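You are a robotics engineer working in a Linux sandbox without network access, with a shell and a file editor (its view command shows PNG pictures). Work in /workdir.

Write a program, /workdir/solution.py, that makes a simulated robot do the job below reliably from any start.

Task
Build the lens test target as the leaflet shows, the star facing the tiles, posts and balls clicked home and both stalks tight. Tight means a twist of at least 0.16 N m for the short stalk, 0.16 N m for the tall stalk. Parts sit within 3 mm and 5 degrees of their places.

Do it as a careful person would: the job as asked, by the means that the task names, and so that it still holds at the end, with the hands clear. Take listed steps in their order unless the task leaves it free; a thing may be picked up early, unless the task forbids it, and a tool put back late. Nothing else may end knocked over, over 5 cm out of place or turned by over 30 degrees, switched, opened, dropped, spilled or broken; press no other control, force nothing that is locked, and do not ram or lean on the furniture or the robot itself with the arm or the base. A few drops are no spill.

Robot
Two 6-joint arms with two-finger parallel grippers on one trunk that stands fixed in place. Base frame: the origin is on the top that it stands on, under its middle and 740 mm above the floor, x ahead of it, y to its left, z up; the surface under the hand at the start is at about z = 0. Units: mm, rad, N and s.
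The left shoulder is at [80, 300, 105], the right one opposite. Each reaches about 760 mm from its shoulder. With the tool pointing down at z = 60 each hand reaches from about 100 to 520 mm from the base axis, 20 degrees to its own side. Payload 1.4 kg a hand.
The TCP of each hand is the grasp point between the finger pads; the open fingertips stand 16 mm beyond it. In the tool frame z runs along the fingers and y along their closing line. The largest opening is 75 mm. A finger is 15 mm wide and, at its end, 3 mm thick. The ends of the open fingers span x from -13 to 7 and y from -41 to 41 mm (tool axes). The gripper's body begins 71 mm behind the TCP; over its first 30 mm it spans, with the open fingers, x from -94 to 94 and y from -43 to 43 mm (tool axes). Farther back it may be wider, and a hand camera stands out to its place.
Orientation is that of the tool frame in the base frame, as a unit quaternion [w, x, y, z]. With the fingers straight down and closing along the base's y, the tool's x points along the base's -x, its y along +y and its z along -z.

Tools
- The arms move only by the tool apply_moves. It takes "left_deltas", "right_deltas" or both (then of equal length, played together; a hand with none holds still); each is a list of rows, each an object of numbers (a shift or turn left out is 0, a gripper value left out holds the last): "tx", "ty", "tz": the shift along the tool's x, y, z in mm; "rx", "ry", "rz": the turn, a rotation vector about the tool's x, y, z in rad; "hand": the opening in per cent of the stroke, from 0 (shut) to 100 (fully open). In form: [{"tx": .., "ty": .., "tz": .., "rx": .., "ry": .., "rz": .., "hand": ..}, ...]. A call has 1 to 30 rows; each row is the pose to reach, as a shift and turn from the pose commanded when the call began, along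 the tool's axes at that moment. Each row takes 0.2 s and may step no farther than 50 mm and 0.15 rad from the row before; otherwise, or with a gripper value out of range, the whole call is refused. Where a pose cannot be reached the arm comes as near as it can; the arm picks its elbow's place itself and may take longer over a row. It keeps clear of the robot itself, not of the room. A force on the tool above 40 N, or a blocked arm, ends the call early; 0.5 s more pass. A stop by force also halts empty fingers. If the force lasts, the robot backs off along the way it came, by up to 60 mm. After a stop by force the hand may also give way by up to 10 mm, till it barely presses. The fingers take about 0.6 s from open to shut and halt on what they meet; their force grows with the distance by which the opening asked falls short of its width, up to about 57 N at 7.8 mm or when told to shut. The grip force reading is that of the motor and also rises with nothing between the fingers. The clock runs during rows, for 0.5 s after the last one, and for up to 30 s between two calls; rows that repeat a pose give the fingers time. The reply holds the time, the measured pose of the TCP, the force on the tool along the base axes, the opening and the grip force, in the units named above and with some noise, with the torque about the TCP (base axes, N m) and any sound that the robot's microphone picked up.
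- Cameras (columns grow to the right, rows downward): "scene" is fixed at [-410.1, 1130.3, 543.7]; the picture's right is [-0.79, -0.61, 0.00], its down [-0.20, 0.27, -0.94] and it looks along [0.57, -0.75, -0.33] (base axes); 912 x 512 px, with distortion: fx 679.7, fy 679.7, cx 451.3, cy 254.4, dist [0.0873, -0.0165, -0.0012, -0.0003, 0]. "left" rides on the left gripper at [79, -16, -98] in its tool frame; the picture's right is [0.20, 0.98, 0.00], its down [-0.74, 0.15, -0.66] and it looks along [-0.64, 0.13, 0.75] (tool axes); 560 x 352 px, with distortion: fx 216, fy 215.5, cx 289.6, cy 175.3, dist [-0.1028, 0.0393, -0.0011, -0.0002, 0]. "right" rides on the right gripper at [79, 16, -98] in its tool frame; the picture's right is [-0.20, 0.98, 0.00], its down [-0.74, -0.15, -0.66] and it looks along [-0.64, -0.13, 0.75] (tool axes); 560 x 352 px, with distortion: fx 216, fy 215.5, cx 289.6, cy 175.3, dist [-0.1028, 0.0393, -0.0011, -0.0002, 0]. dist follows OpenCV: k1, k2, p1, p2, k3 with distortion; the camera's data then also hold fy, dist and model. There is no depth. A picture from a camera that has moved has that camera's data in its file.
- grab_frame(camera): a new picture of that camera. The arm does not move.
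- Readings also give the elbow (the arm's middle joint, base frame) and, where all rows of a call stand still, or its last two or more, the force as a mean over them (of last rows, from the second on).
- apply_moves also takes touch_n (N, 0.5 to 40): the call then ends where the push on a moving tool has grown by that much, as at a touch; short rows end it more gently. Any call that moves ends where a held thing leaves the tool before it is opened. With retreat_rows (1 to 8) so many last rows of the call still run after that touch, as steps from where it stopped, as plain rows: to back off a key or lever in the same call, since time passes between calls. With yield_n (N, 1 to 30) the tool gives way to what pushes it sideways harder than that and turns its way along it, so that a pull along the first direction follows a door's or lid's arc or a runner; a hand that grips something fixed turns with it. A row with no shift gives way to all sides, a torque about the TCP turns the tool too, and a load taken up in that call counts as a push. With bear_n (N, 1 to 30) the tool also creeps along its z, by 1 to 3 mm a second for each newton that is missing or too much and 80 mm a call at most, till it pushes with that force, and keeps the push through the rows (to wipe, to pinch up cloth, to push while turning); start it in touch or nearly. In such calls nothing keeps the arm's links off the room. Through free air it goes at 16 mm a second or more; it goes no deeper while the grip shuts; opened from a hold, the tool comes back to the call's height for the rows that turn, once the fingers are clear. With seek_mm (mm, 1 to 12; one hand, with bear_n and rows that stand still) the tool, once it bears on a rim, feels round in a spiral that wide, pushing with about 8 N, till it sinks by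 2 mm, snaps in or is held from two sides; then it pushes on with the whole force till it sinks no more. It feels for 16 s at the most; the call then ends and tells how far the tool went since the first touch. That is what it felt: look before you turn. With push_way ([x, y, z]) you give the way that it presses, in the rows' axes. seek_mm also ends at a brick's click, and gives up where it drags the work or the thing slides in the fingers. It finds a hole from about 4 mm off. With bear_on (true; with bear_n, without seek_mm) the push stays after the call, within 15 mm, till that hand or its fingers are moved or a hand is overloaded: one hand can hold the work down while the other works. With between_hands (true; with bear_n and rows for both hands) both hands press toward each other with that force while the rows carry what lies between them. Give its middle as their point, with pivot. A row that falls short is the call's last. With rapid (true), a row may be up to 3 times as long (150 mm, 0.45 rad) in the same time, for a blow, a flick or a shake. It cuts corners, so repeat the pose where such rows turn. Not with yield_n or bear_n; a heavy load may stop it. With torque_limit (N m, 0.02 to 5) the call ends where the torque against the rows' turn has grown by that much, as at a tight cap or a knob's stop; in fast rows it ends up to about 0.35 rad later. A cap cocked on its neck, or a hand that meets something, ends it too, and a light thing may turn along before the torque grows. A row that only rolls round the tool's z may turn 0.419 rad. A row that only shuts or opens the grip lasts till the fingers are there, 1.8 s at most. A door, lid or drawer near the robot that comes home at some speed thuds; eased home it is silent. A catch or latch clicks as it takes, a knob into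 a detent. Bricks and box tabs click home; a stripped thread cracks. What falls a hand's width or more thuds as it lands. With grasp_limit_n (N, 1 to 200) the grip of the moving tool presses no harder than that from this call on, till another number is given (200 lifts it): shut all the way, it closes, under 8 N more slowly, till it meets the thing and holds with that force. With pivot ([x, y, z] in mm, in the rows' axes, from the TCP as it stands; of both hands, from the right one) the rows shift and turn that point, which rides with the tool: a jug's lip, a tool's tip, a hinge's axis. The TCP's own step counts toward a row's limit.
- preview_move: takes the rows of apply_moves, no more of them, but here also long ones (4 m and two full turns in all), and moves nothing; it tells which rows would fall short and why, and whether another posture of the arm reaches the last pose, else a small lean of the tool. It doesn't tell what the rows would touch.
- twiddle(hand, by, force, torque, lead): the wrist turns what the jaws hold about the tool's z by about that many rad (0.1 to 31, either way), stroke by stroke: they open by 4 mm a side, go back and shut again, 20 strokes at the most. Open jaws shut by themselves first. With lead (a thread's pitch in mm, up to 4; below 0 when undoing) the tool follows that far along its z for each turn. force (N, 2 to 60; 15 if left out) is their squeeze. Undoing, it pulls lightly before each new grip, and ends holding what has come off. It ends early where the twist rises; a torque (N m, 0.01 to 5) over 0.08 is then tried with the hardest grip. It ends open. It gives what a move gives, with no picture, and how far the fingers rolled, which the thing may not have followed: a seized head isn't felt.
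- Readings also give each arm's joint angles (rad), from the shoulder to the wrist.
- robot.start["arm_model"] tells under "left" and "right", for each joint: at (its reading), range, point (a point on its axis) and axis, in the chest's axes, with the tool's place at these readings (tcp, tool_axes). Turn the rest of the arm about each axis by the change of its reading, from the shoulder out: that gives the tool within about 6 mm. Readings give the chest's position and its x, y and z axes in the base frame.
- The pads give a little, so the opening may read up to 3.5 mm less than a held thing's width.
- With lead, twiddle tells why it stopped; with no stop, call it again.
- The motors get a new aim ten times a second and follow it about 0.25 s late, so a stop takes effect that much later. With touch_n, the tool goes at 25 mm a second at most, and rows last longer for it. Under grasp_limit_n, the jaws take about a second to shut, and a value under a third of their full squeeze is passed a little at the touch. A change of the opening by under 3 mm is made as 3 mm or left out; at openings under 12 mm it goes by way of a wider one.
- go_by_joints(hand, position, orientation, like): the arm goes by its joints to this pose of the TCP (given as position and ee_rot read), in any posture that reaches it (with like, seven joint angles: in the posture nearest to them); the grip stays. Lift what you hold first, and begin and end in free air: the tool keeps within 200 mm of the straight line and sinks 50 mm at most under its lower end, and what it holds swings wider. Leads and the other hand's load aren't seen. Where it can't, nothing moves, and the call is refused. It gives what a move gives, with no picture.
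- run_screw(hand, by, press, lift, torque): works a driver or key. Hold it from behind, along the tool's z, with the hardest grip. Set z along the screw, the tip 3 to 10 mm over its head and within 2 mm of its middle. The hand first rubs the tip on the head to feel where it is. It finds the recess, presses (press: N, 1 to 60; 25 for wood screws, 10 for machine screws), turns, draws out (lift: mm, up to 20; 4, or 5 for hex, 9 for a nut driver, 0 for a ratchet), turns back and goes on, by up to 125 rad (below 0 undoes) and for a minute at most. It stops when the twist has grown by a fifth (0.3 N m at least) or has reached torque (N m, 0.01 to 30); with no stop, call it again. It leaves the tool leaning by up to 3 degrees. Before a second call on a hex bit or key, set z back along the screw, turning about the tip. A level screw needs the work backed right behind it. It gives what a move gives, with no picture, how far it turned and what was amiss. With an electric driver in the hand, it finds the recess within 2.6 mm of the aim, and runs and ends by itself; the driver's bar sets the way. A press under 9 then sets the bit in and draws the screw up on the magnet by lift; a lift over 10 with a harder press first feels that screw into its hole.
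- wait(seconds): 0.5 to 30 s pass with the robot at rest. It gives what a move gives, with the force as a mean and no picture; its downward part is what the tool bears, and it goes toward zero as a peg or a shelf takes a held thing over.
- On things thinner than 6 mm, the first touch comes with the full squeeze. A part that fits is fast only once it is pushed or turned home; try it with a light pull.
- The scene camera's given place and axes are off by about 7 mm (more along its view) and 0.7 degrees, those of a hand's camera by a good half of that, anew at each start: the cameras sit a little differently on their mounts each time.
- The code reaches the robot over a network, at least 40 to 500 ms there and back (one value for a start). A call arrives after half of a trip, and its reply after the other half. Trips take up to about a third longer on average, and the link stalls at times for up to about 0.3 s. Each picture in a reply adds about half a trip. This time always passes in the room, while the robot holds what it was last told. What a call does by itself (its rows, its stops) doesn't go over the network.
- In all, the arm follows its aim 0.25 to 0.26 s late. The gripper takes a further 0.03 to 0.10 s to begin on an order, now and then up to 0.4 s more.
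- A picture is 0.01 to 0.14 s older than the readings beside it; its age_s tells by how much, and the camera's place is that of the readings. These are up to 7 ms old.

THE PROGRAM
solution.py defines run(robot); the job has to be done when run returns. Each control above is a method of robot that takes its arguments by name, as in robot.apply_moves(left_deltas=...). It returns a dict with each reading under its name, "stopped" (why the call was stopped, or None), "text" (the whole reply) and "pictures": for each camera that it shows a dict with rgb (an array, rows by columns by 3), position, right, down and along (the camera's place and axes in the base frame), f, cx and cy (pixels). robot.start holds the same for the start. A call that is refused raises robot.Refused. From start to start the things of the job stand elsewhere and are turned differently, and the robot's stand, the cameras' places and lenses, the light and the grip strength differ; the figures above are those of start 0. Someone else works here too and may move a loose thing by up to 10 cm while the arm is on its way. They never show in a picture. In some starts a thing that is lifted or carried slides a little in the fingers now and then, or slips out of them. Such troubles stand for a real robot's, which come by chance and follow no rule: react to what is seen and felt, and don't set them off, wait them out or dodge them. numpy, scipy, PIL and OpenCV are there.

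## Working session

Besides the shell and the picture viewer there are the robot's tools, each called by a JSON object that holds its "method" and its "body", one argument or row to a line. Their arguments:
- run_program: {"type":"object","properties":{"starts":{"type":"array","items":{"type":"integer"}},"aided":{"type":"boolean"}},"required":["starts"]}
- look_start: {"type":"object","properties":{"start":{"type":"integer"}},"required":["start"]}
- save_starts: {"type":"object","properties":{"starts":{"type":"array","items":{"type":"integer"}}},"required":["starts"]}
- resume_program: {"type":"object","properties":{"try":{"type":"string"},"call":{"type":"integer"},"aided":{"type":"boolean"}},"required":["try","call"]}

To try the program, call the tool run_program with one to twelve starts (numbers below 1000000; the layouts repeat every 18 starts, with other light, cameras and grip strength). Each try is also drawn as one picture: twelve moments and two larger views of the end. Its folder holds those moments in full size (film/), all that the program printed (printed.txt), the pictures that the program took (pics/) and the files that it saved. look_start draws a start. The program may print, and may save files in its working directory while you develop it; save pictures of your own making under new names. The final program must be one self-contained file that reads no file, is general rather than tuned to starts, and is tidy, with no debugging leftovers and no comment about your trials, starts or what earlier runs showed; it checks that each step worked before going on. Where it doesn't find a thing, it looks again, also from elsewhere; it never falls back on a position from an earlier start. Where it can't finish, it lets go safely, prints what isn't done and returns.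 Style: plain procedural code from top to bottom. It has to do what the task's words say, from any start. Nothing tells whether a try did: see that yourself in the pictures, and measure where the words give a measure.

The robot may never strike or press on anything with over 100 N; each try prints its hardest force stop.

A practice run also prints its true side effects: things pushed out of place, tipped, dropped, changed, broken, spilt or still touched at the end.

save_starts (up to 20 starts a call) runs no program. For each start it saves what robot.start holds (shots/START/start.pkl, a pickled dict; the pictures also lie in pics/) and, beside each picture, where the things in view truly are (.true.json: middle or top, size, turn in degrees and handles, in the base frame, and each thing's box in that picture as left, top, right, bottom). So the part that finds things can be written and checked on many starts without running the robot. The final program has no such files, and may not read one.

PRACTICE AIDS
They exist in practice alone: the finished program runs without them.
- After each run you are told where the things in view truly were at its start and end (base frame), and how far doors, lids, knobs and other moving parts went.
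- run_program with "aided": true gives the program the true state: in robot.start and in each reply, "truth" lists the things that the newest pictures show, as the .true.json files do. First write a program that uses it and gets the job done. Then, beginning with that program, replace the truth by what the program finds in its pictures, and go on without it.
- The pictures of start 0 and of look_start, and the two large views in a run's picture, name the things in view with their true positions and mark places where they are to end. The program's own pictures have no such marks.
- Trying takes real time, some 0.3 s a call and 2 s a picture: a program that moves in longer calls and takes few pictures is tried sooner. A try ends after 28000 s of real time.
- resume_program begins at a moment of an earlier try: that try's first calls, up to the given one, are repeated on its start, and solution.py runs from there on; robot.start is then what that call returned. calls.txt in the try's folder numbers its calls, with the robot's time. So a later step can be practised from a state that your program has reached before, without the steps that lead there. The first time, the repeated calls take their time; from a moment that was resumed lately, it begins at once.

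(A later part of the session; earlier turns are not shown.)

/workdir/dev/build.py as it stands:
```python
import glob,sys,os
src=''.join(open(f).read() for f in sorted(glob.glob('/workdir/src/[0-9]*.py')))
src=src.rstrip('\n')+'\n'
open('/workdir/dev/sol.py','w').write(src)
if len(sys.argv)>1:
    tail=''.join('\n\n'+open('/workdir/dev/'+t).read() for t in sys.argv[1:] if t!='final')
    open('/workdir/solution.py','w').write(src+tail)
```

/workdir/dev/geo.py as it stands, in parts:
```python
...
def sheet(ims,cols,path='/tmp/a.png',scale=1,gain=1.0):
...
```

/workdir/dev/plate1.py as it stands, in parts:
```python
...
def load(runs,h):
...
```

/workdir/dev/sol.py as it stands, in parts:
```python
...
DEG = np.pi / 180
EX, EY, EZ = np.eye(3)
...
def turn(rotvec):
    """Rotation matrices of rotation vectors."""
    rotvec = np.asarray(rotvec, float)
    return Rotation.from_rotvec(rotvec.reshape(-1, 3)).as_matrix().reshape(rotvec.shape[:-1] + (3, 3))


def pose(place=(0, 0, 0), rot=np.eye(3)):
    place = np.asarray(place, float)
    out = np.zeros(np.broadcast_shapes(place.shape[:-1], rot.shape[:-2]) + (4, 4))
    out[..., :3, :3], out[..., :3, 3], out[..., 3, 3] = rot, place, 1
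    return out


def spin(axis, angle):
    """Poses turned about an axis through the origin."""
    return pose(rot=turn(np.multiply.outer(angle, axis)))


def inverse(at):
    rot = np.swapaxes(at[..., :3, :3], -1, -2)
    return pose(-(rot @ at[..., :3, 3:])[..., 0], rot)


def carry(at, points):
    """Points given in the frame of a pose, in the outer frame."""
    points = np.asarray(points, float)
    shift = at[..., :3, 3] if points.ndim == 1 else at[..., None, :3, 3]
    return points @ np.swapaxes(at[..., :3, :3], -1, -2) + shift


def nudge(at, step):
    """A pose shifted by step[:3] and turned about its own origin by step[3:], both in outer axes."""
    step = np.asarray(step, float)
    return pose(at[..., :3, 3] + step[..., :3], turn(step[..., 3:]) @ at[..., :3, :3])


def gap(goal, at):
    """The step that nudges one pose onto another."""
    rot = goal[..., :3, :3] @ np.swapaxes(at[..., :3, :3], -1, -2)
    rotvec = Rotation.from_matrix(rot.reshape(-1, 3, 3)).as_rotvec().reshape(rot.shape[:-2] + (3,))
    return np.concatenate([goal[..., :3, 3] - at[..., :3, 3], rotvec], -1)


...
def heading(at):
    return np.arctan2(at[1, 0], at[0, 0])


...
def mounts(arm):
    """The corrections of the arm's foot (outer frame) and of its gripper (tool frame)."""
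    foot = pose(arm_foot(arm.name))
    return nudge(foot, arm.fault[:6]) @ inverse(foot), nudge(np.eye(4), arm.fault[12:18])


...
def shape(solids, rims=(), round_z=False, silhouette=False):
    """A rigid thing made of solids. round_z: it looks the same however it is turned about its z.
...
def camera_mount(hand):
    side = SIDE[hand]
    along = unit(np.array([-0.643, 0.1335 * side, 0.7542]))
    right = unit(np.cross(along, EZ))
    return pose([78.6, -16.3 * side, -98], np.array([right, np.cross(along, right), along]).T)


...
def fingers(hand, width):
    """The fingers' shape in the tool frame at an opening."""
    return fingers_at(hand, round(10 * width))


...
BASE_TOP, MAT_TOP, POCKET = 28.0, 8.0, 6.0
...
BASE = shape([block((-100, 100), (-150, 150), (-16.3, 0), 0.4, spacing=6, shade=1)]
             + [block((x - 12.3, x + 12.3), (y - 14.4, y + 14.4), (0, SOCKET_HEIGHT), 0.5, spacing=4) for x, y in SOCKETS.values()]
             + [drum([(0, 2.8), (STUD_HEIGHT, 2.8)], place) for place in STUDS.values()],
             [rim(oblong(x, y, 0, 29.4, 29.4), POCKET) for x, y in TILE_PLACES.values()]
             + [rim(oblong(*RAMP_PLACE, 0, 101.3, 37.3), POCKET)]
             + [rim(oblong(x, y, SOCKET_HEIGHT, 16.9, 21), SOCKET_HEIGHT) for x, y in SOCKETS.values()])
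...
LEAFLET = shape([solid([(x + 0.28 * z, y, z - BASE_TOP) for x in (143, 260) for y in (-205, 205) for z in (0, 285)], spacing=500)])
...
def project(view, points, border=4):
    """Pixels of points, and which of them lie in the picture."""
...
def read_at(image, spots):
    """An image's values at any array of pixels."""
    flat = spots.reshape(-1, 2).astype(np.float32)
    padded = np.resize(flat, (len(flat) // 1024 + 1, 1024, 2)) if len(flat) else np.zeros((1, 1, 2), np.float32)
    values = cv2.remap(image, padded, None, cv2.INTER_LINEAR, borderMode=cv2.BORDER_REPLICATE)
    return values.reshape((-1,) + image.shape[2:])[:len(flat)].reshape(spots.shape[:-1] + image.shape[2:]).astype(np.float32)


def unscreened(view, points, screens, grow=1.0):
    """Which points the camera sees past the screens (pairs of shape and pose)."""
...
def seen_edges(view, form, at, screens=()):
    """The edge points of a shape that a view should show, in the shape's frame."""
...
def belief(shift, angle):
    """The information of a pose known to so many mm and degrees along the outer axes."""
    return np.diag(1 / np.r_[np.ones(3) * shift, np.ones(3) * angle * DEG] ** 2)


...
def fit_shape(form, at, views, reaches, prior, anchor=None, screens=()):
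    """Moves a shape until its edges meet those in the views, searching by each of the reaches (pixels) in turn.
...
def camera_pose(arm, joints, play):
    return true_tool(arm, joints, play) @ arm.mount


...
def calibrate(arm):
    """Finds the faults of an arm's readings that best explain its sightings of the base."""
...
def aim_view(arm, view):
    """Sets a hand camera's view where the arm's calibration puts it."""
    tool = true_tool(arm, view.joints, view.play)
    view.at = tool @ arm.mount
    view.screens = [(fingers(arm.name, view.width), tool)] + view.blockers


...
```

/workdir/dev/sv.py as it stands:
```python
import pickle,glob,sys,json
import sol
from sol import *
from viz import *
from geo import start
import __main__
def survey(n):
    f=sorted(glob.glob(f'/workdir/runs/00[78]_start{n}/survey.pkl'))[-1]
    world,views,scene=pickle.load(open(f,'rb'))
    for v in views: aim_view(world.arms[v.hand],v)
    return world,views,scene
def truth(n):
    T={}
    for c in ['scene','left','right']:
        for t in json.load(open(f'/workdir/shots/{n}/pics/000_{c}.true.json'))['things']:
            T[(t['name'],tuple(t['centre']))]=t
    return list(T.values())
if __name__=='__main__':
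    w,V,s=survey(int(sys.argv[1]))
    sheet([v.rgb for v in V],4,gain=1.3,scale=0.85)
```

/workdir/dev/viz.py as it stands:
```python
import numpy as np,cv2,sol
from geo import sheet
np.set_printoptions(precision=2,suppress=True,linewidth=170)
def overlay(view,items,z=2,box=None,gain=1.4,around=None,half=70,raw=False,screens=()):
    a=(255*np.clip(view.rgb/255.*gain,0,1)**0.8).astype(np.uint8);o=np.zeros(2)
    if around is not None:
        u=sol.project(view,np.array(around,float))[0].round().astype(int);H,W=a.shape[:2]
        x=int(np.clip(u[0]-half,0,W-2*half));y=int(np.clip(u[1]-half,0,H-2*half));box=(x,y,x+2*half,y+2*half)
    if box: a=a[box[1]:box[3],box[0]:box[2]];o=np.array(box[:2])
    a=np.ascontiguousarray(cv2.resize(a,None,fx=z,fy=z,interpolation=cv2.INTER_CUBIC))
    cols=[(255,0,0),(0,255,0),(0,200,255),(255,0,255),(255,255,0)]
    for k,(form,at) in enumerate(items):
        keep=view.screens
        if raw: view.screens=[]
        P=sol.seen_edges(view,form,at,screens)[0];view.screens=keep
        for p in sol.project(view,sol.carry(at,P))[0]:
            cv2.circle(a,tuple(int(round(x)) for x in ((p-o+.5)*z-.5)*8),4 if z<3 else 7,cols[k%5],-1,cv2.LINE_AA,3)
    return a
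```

View /tmp/a.png

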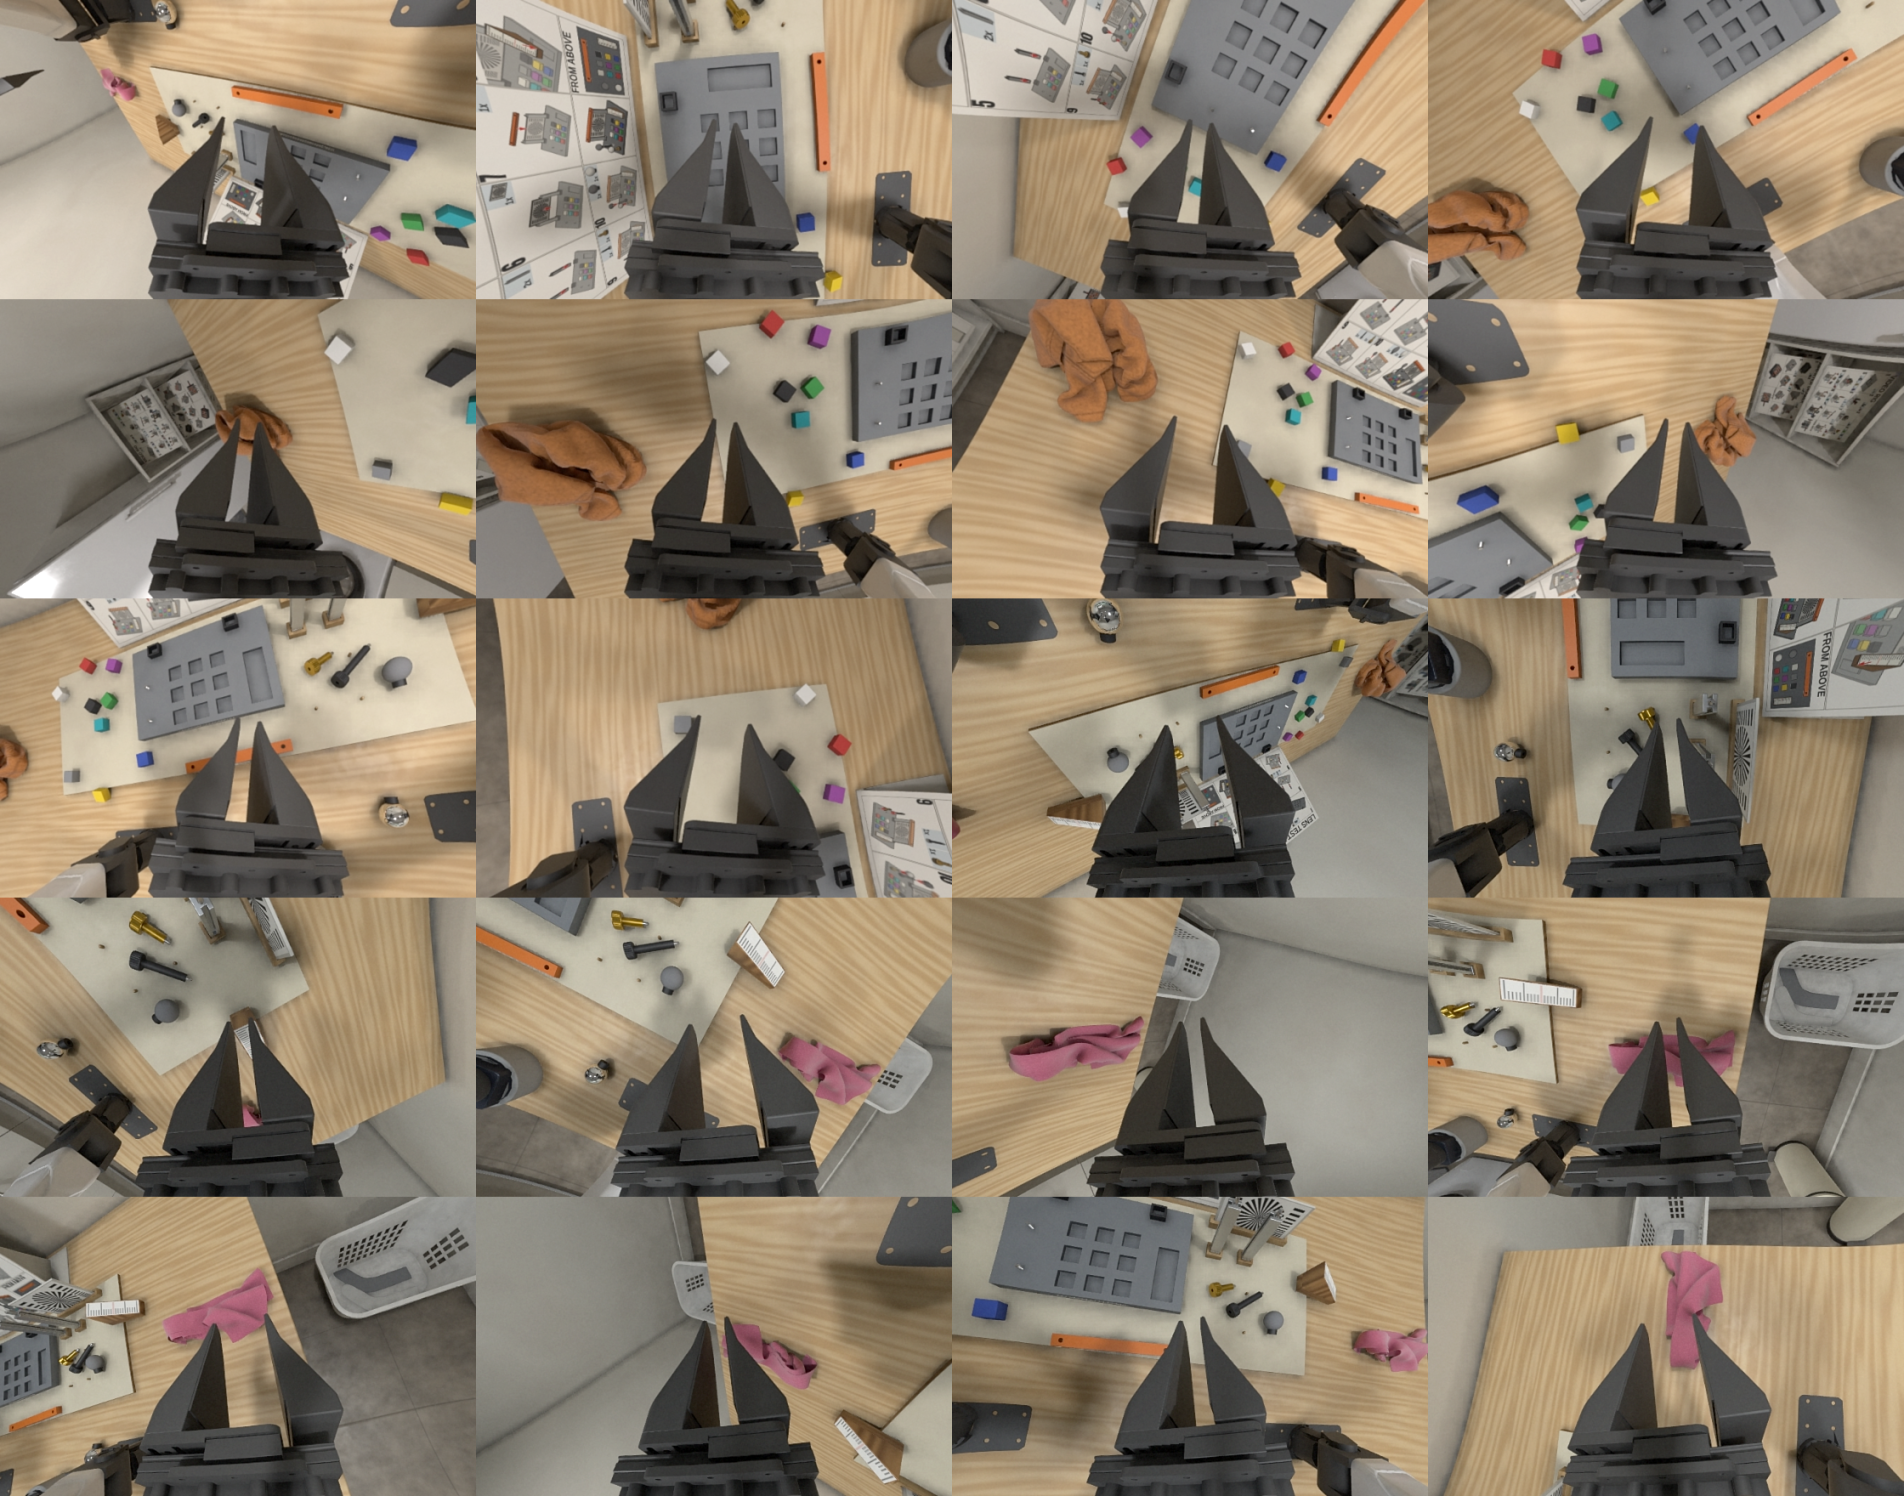

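```bash
cd /workdir/dev; cat > ../src/72_base.py <<'E'


# ---------------------------------------------------------------- finding the base and calibrating on it

def fits(form, starts, views, reaches, prior, anchor=None, screens=()):
    """The best supported of the fits from several first poses."""
    results = [fit_shape(form, at, views, reaches, prior, anchor, screens) for at in starts]
    return max(results, key=lambda result: result.support)


def measure_mount(arm, views):
    """Finds from the fingers' outline how the camera sits on the gripper."""
    views = [Record(**dict(vars(view), at=camera_mount(arm.name), screens=[])) for view in views]
    same = [view for view in views if abs(view.width - views[0].width) < 0.5][:3]
    anchor, prior = np.eye(4), belief(4, 0.4)
    starts = pose(list(itertools.product((-4, 0, 4), (-3, 3), (-4, 0, 4))))
    at = fits(fingers(arm.name, views[0].width), starts, same, (12, 8, 5, 3), prior, anchor).at
    for view in views:
        result = fit_shape(fingers(arm.name, view.width), at, [view], (3, 2), prior, anchor)
        if result.support > 0.5:
            at, anchor, prior = result.at, result.at, prior + result.info
    arm.mount = inverse(at) @ camera_mount(arm.name)


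def level_grid(step, low=(-60, -900), high=(660, 900)):
    x, y = np.meshgrid(np.arange(low[0], high[0], step), np.arange(low[1], high[1], step), indexing="ij")
    return np.stack([x, y, 0 * x], -1).astype(float)


def turned_kernel(points, values, yaw, step):
    """A filter that sums the values over points in the plane, turned by the yaw."""
    cells = np.round(carry(spin(EZ, yaw), points)[:, :2] / step).astype(int)
    half = np.abs(cells).max()
    kernel = np.zeros((2 * half + 1, 2 * half + 1), np.float32)
    np.add.at(kernel, tuple((cells + half).T), values)
    return kernel


def guess_base(views):
    """The place of the dark plate, as far as uncalibrated views tell it."""
    grid = level_grid(6) + BASE_TOP * EZ
    points, total, count = grid.reshape(-1, 3), 0, 0.3
    for view in views:
        spots, seen = project(view, points)
        seen[seen] = unscreened(view, points[seen], view.screens)
        red = np.log(read_at(view.rgb, spots)[:, 0] + 5)
        total, count = total + seen * np.clip(np.percentile(red[seen], 70) - red, 0, 0.5) if seen.any() else total, count + seen
    dark = (total / count).reshape(grid.shape[:2]).astype(np.float32)
    patch = level_grid(3, (-135, -185), (136, 186)).reshape(-1, 3)
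    inside = (np.abs(patch[:, :2]) < BASE.high[:2]).all(1)
    values = np.where(inside, 1 / inside.sum(), -1 / (~inside).sum())
    yaws = np.arange(-40, 41, 4) * DEG
    scores = np.array([cv2.filter2D(dark, -1, turned_kernel(patch, values, yaw, 6)) for yaw in yaws])
    yaw, i, j = np.unravel_index(scores.argmax(), scores.shape)
    return pose(grid[i, j], turn(yaws[yaw] * EZ))


def sight_base(world, arm, view, wide=False):
    """Fits the base in one view. A good fit joins the arm's sightings."""
    aim_view(arm, view)
    turns = itertools.product(*[(-0.06, 0, 0.06) if wide else (0,)] * 2, (0,))
    starts = [view.at @ pose(rot=turn(step)) @ inverse(view.at) @ world.base for step in turns]
    prior, screens = belief(15, 3), [(part.form, part.at) for part in world.parts if part.at is not None]
    if len(seen_edges(view, BASE, world.base, screens)[0]) < (200 if wide else 60):
        return False
    result = fits(BASE, starts, [view], (12, 8, 5, 3, 2) if wide else (6, 4, 3, 2), prior, None, screens)
    view.fit = result
    if result.support < 0.45 or result.count < 60:
        return False
    arm.sightings.append(Record(joints=view.joints, play=view.play, base=world.base, seen=inverse(view.at) @ result.at,
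                                noise=np.linalg.inv(result.info + prior)))
    return True


def calibrate_on_base(world, views):
    """Finds the base, and with it the faults of both arms."""
    world.base = guess_base(views)
    for wide in (True, True, False, False):
        for arm in world.arms.values():
            arm.sightings = []
            for view in views:
                if view.hand == arm.name:
                    sight_base(world, arm, view, wide)
            calibrate(arm)
        drift = np.mean([gap(mounts(arm)[0] @ world.base, world.base) for arm in world.arms.values()], 0)
        world.base[:] = nudge(world.base, -drift * [1, 1, 0, 0, 0, 1])
        for arm in world.arms.values():
            calibrate(arm)
    for view in views:
        aim_view(world.arms[view.hand], view)
E
python3 build.py; cat > cb.py <<'E'
from sv import *
import time
for n in map(int,sys.argv[1:]):
    w,V,s=survey(n);t=time.time()
    for a in w.arms.values():
        measure_mount(a,[v for v in V if v.hand==a.name])
    for v in V: aim_view(w.arms[v.hand],v)
    t1=time.time();g=guess_base(V)
    calibrate_on_base(w,V)
    tb=[t for t in truth(n) if 'base' in t['name']][0]
    print(n,'guess',g[:2,3]-tb['centre'][:2],round(heading(g)/DEG),'final',w.base[:2,3]-tb['centre'][:2],round(heading(w.base)/DEG,2),'t %.1f %.1f'%(t1-t,time.time()-t1))
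    for a in w.arms.values():
        M=np.array([gap(w.base@inverse(s.seen),camera_pose(a,s.joints,s.play)) for s in a.sightings]).reshape(-1,6)*[1,1,1,57.3,57.3,57.3]
        print('   ',a.name[0],' '.join('%d:%d'%(100*v.fit.support,v.fit.count) if hasattr(v,'fit') else '-' for v in V if v.hand==a.name),'|',np.median(abs(M),0) if len(M) else None)
    pickle.dump((w,V),open(f'/tmp/cal{n}.pkl','wb'))
E
export OMP_NUM_THREADS=1 OPENBLAS_NUM_THREADS=1; (python3 cb.py 0 1 2 3 4 5 6 7 8 > /tmp/o1 2>&1 &  python3 cb.py 9 10 11 12 13 14 15 16 17 > /tmp/o2 2>&1; wait); cat /tmp/o1 /tmp/o2
```

```text
0 guess [10.  8.] 0 final [-6.76  0.23] 0.01 t 1.8 8.6
    l 74:356 90:206 72:277 70:287 - 77:343 76:585 70:245 78:546 82:94 | [1.16 0.67 0.33 0.14 0.14 0.04]
    r 73:529 84:228 - - - - 57:334 - 79:445 - | [2.5  1.34 1.51 0.15 0.16 0.3 ]
1 guess [-8.  2.] 0 final [-8.37  2.73] 0.13 t 1.6 7.7
    l 68:459 75:290 70:161 74:174 - 60:174 55:551 - 75:516 - | [2.   2.27 1.46 0.31 0.26 0.33]
    r 86:363 72:342 83:174 97:218 - 85:268 75:574 - 83:503 - | [0.43 0.42 0.63 0.11 0.08 0.06]
2 guess [-14.   6.] 0 final [5.31 4.2 ] 0.39 t 1.6 7.8
    l 63:551 - - - - - - - 77:400 - | [0.64 0.17 0.91 0.06 0.03 0.05]
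    r 76:460 67:139 76:351 77:360 - 74:571 75:620 68:350 81:656 78:172 | [0.65 0.15 0.54 0.04 0.03 0.09]
3 guess [-2.  8.] 0 final [-4.22  1.79] 0.02 t 1.4 7.9
    l 74:370 89:209 74:286 73:292 - 76:343 76:553 64:190 79:552 80:84 | [0.36 0.27 0.27 0.08 0.1  0.05]
    r 71:518 81:246 - 81:88 - 54:97 48:501 - 72:479 - | [0.77 1.22 1.88 0.14 0.2  0.16]
4 guess [-8. -4.] 0 final [-9.24 -4.27] -0.25 t 1.5 7.6
    l 75:358 77:347 73:187 76:257 - 75:291 60:563 - 80:434 - | [0.88 0.9  1.09 0.12 0.17 0.11]
    r 77:385 70:345 71:174 92:205 - 79:265 67:573 - 78:526 - | [0.88 0.79 0.77 0.14 0.09 0.06]
5 guess [ 4. 24.] 0 final [-5.67 -1.36] -0.23 t 1.4 7.4
    l 74:383 82:402 74:239 81:260 - 65:230 77:397 - 83:474 - | [0.74 0.87 0.63 0.07 0.08 0.05]
    r 72:387 75:266 59:114 87:142 - 69:155 56:431 - 80:457 - | [0.93 1.38 0.66 0.29 0.08 0.1 ]
6 guess [-434.  528.] 12 final [-434.  528.] 12.0 t 1.4 2.3
    l - - 17:90 - 21:439 - - 5:128 - 9:317 | None
    r - - - - - - - - - - | None
7 guess [ 0. -2.] 0 final [ 1.63 -1.94] -0.5 t 1.4 7.6
    l 81:466 75:307 70:293 80:344 - 66:302 55:472 - 80:446 - | [0.79 0.28 0.23 0.09 0.15 0.1 ]
    r 68:498 55:267 72:89 81:139 - - 32:183 - 74:485 - | [2.57 1.2  3.85 0.41 0.3  0.18]
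8 guess [0. 2.] 0 final [ 5.19 -0.67] -0.18 t 1.5 8.3
    l 72:441 60:366 68:215 76:266 - 62:137 65:323 - 70:513 - | [0.95 1.2  0.7  0.11 0.18 0.16]
    r 63:412 49:304 52:209 74:254 - 60:199 56:329 - 67:523 - | [0.32 0.24 0.81 0.06 0.08 0.08]
9 guess [-8.  0.] 4 final [0.24 2.46] 0.33 t 1.7 7.4
    l 74:377 81:364 73:214 76:195 - 56:176 77:357 - 84:501 - | [0.76 1.01 0.57 0.07 0.11 0.06]
    r 77:397 84:255 64:109 84:86 - 57:80 53:305 - 80:529 - | [1.37 2.56 3.44 0.4  0.08 0.12]
10 guess [-8. -2.] 0 final [ 3.24 -5.39] -0.56 t 1.6 7.5
    l 72:356 76:323 75:109 72:188 - 71:86 68:272 - 80:412 - | [2.28 0.99 1.46 0.11 0.26 0.09]
    r 71:383 68:347 56:200 92:225 - 79:273 70:544 - 76:554 - | [0.7  0.31 0.38 0.1  0.09 0.11]
11 guess [-8.  8.] 0 final [-3.08  1.02] -0.09 t 1.4 7.7
    l 74:350 92:204 73:293 72:342 - 74:342 76:546 68:163 79:558 - | [0.63 0.21 0.54 0.08 0.19 0.06]
    r 74:516 85:234 - - - - 39:279 - 80:397 - | [0.81 0.5  0.18 0.04 0.04 0.16]
12 guess [-8.  0.] 0 final [-2.83  0.05] 0.03 t 1.3 7.4
    l 72:338 71:370 65:229 71:259 - 59:273 67:528 - 76:504 - | [1.33 0.54 0.52 0.1  0.13 0.1 ]
    r 80:359 84:276 64:118 90:151 - 73:143 60:368 - 82:440 - | [0.56 1.63 1.08 0.21 0.14 0.15]
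13 guess [-13.  14.] 4 final [-2.31  1.94] 0.61 t 1.5 8.1
    l 76:390 77:333 70:223 79:301 - 56:222 69:466 - 80:481 - | [0.2  0.43 0.5  0.07 0.13 0.12]
    r 81:407 62:293 68:145 90:216 - 80:271 37:521 - 82:523 - | [0.38 1.36 0.69 0.1  0.16 0.11]
14 guess [-14.   0.] 0 final [4.05 2.41] 0.21 t 1.3 7.4
    l 71:389 67:391 69:239 75:268 - 53:232 63:501 - 77:557 - | [0.45 0.78 0.97 0.09 0.12 0.08]
    r 76:396 64:284 68:127 91:181 - 68:144 58:380 - 82:444 - | [1.92 2.35 3.02 0.27 0.39 0.18]
15 guess [-8. -8.] 0 final [-2.28  3.45] 0.28 t 1.3 7.9
    l 71:345 80:334 67:275 82:321 - 73:355 74:578 74:76 82:517 - | [0.78 0.65 0.54 0.19 0.14 0.1 ]
    r 67:391 57:302 78:98 84:166 - 63:126 48:335 - 79:391 - | [1.35 3.53 4.7  0.3  0.26 0.13]
16 guess [-14.   4.] 0 final [-1.17 -0.54] -0.04 t 1.4 7.8
    l 72:448 68:290 71:87 75:110 - - 59:327 - 83:500 - | [1.22 1.91 1.35 0.37 0.16 0.04]
    r 72:326 51:361 52:209 80:260 - 68:326 65:587 - 74:559 - | [1.13 0.82 1.7  0.07 0.14 0.07]
17 guess [-2. 10.] 0 final [-3.42 -0.45] -0.04 t 1.4 7.4
    l 76:400 88:267 68:263 76:244 - 72:289 77:516 66:104 82:520 - | [1.4  0.56 0.49 0.11 0.14 0.1 ]
    r 79:466 77:239 - 94:76 - 70:90 60:375 - 83:429 - | [1.78 1.54 1.49 0.26 0.13 0.18]
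```

```bash
cd /workdir/dev; cat > mos.py <<'E'
from sv import *
def cal(n): return pickle.load(open(f'/tmp/cal{n}.pkl','rb'))
def mosaic(V,z,step=2,low=(-60,-800),high=(660,800)):
    g=level_grid(step,low,high)+z*EZ;P=g.reshape(-1,3);S=[]
    for v in V:
        sp,seen=project(v,P);seen[seen]=unscreened(v,P[seen],v.screens,4)
        c=read_at(v.rgb,sp);c[~seen]=np.nan;S.append(c.astype(np.float16))
    import warnings;warnings.simplefilter('ignore')
    m=np.nanmedian(np.array(S,np.float32),0)
    return np.nan_to_num(m).reshape(g.shape).astype(np.uint8)[::-1,::-1]
if __name__=='__main__':
    sheet([mosaic(cal(int(n))[1],16) for n in sys.argv[1:]],2,gain=1.2)
E
python3 mos.py 6 0 16 15 14 7
```

```text
(no output)
```

View /tmp/a.png

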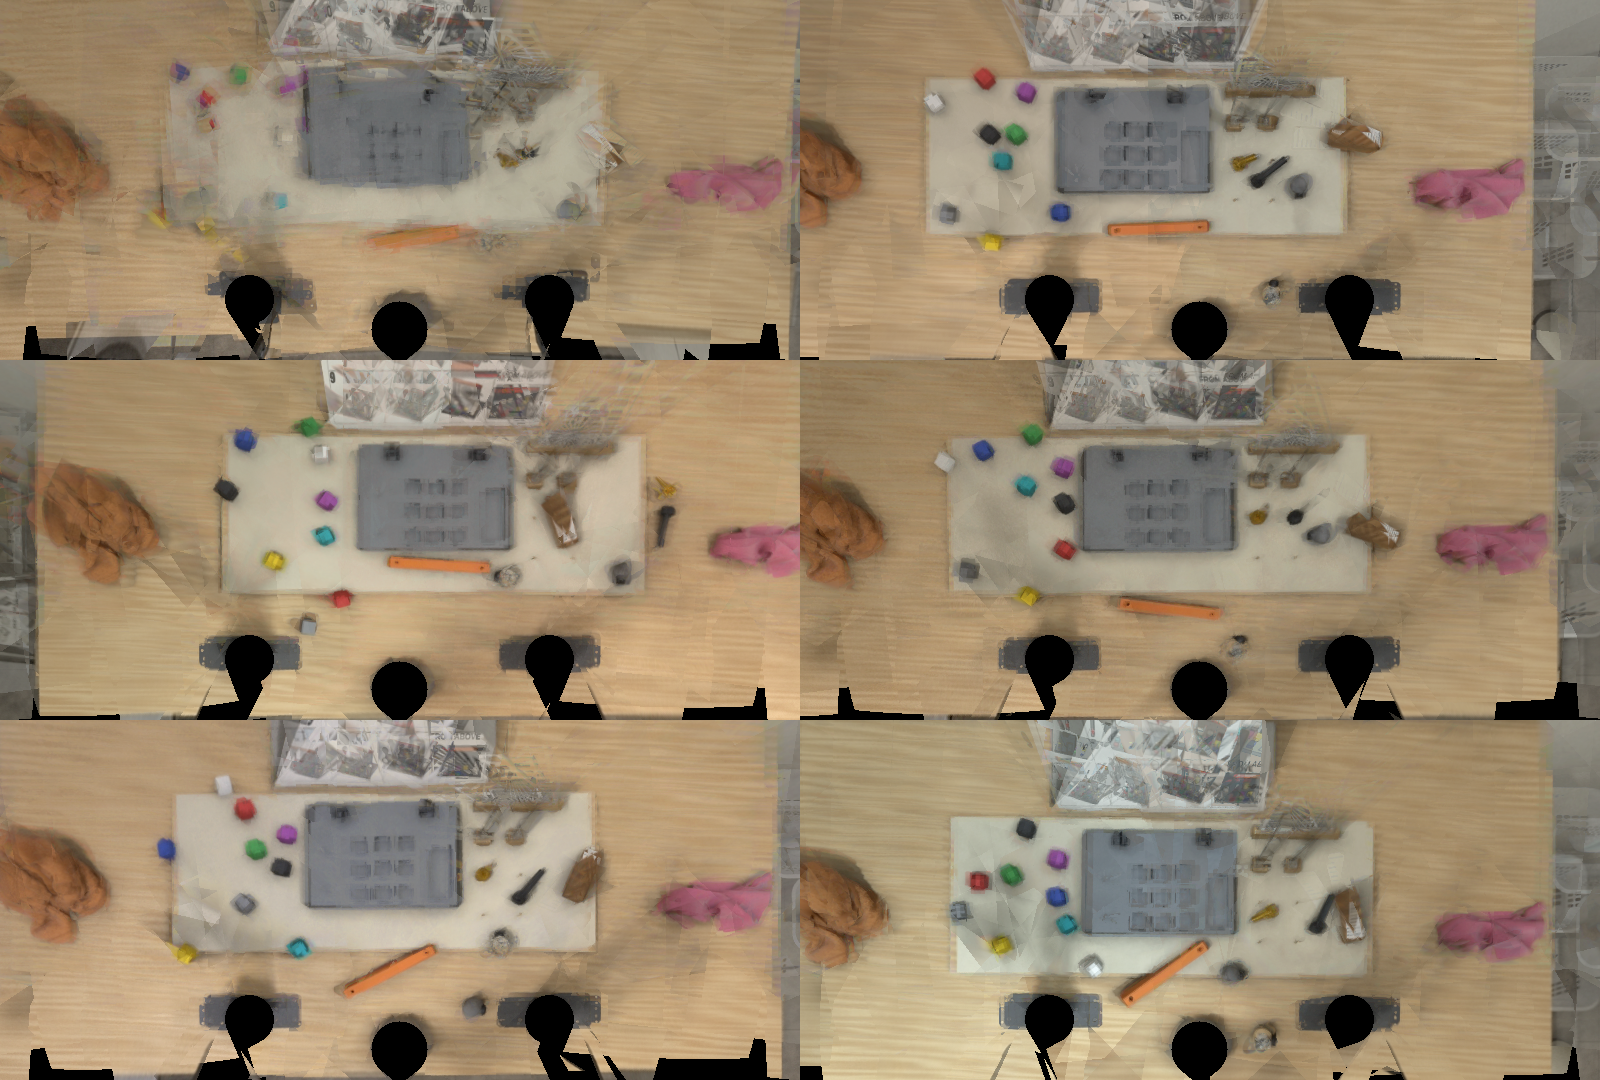

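```bash
cd /workdir/dev; python3 - <<'E'
import re
p='../src/72_base.py';s=open(p).read()
s=s.replace("grid = level_grid(6) + BASE_TOP * EZ","grid = level_grid(6, (60, -660), (660, 660)) + BASE_TOP * EZ")
s=s.replace("cv2.filter2D(dark, -1, turned_kernel(patch, values, yaw, 6))","cv2.filter2D(dark, -1, turned_kernel(patch, values, yaw, 6), borderType=cv2.BORDER_CONSTANT)")
open(p,'w').write(s)
E
python3 build.py; export OMP_NUM_THREADS=1 OPENBLAS_NUM_THREADS=1; python3 cb.py 6; cat > col0.py <<'E'
from mos import *
def logc(c): 
    c=np.log(c+3.);return np.stack([c[...,1],c[...,0]-c[...,1],c[...,2]-c[...,1]],-1)
for n in (0,6,7,12,15):
    w,V=cal(n)
    P=carry(w.base,level_grid(10,(-170,-400),(120,400)).reshape(-1,3)-20*EZ)
    P=P[np.abs(P[:,1]-w.base[1,3])>170]
    W=level_grid(10,(60,-600),(130,600)).reshape(-1,3);W=np.vstack([W,level_grid(10,(530,-600),(640,600)).reshape(-1,3)])
    for name,Q in (('mat',P),('wood',W)):
      out=[]
      for v in V:
        sp,seen=project(v,Q);seen[seen]=unscreened(v,Q[seen],v.screens+[(BASE,w.base),(LEAFLET,w.base)],4)
        out.append(np.median(logc(read_at(v.rgb,sp[seen])),0) if seen.sum()>40 else np.zeros(3))
      out=np.array(out)
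      print(n,name,(np.exp(out[:,0])).round().astype(int))
      for k in(1,2): print('      ',(out[:,k]*100).round().astype(int))
E
python3 col0.py
```

```text
6 guess [ 4. 24.] -8 final [-4.47  1.19] -0.75 t 1.8 7.4
    l 26:414 37:360 29:214 73:189 - 56:187 17:496 - 23:547 - | [3.94 0.15 1.47 0.22 0.32 0.27]
    r 73:389 74:268 57:109 86:132 - 70:154 52:423 - 80:458 - | [1.21 0.91 2.2  0.24 0.38 0.11]
0 mat [134 134 113 127 129 105 137 113 143 116 105  92 100 135   1 131 128 125 116   1]
       [7 7 8 7 7 8 7 7 7 7 3 3 3 3 0 3 3 4 3 0]
       [-15 -15 -15 -15 -15 -15 -15 -17 -15 -15 -14 -13 -13 -13   0 -13 -13 -14 -14   0]
0 wood [129 124 107 106 114 119 108 136 113  97  96  91 100 116 114 113 107 103 106 112]
       [21 20 21 21 20 21 21 20 21 20 18 18 18 17 17 17 18 17 18 18]
       [-33 -32 -33 -33 -31 -33 -33 -32 -33 -33 -32 -32 -33 -31 -32 -31 -33 -31 -32 -33]
6 mat [128 102  98 112 130 120 123 116 123  94 110 154 100 126   1 129 126 120 122 107]
       [7 6 7 8 7 7 7 7 7 8 5 4 4 4 0 4 4 4 4 5]
       [-16 -16 -16 -16 -15 -16 -16 -16 -16 -16 -16 -14 -15 -15   0 -15 -15 -15 -15 -16]
6 wood [105 127  91 102 129 120  99 116  95 100 101 120  89 114 120 113 104 107 105 103]
       [20 19 21 21 20 21 21 20 21 21 18 18 19 18 18 18 19 18 17 18]
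       [-32 -31 -35 -33 -33 -34 -34 -33 -34 -34 -33 -32 -34 -32 -33 -32 -34 -31 -32 -34]
7 mat [159 161 112 111 157 128 139 105 158 153 105 128 128 114   1 131 124 121 100   1]
       [-3 -3 -3 -2 -2 -2 -2 -2 -3 -2  5  5  5  5  0  4  4  4  5  0]
       [-11 -11 -11 -12 -10 -11 -11 -12 -11 -11 -17 -16 -16 -16   0 -16 -16 -16 -17   0]
7 wood [135 160 124 116 148 126 117 143 130 130 103 107 100  97 111 118 105 103 102 102]
       [11 11 12 12 11 12 12 10 12 11 19 18 18 18 19 17 19 18 19 19]
       [-28 -28 -30 -30 -29 -30 -30 -30 -30 -29 -36 -33 -35 -35 -35 -33 -36 -34 -35 -35]
12 mat [120   1  91  94  96 105 110 101 124  96 109 143  96 113   1 122 117 116 115   1]
       [3 0 3 3 3 3 3 3 3 3 9 8 8 9 0 9 9 9 9 0]
       [ -9   0  -8  -8  -8  -8  -8  -8  -8  -8 -13 -12 -12 -13   0 -12 -13 -13 -13   0]
12 wood [101 106  75  87  94 103  84  95  93  86  93 106  90 101 119 104  97 104 100  97]
       [16 16 17 16 16 16 16 16 17 16 23 22 24 22 23 23 23 22 22 23]
       [-25 -25 -28 -26 -25 -26 -27 -26 -27 -27 -31 -29 -32 -30 -32 -31 -32 -28 -30 -32]
15 mat [106 133  87 112 110 109 127 100 126 108 118 118 115 120   1 135 115 116 126   1]
       [7 7 8 8 7 8 8 8 7 7 4 4 4 4 0 4 4 5 4 0]
       [-18 -17 -18 -18 -18 -18 -18 -18 -18 -18 -16 -15 -15 -16   0 -15 -16 -16 -16   0]
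15 wood [100 117  95 107 102 100  99 108  98  91 103  95 102 105 109 112  95 105 112 109]
       [21 20 21 21 21 21 21 21 22 21 18 18 18 18 18 18 19 16 18 18]
       [-36 -34 -37 -35 -35 -36 -36 -36 -37 -36 -34 -33 -34 -34 -34 -34 -36 -30 -34 -34]
```

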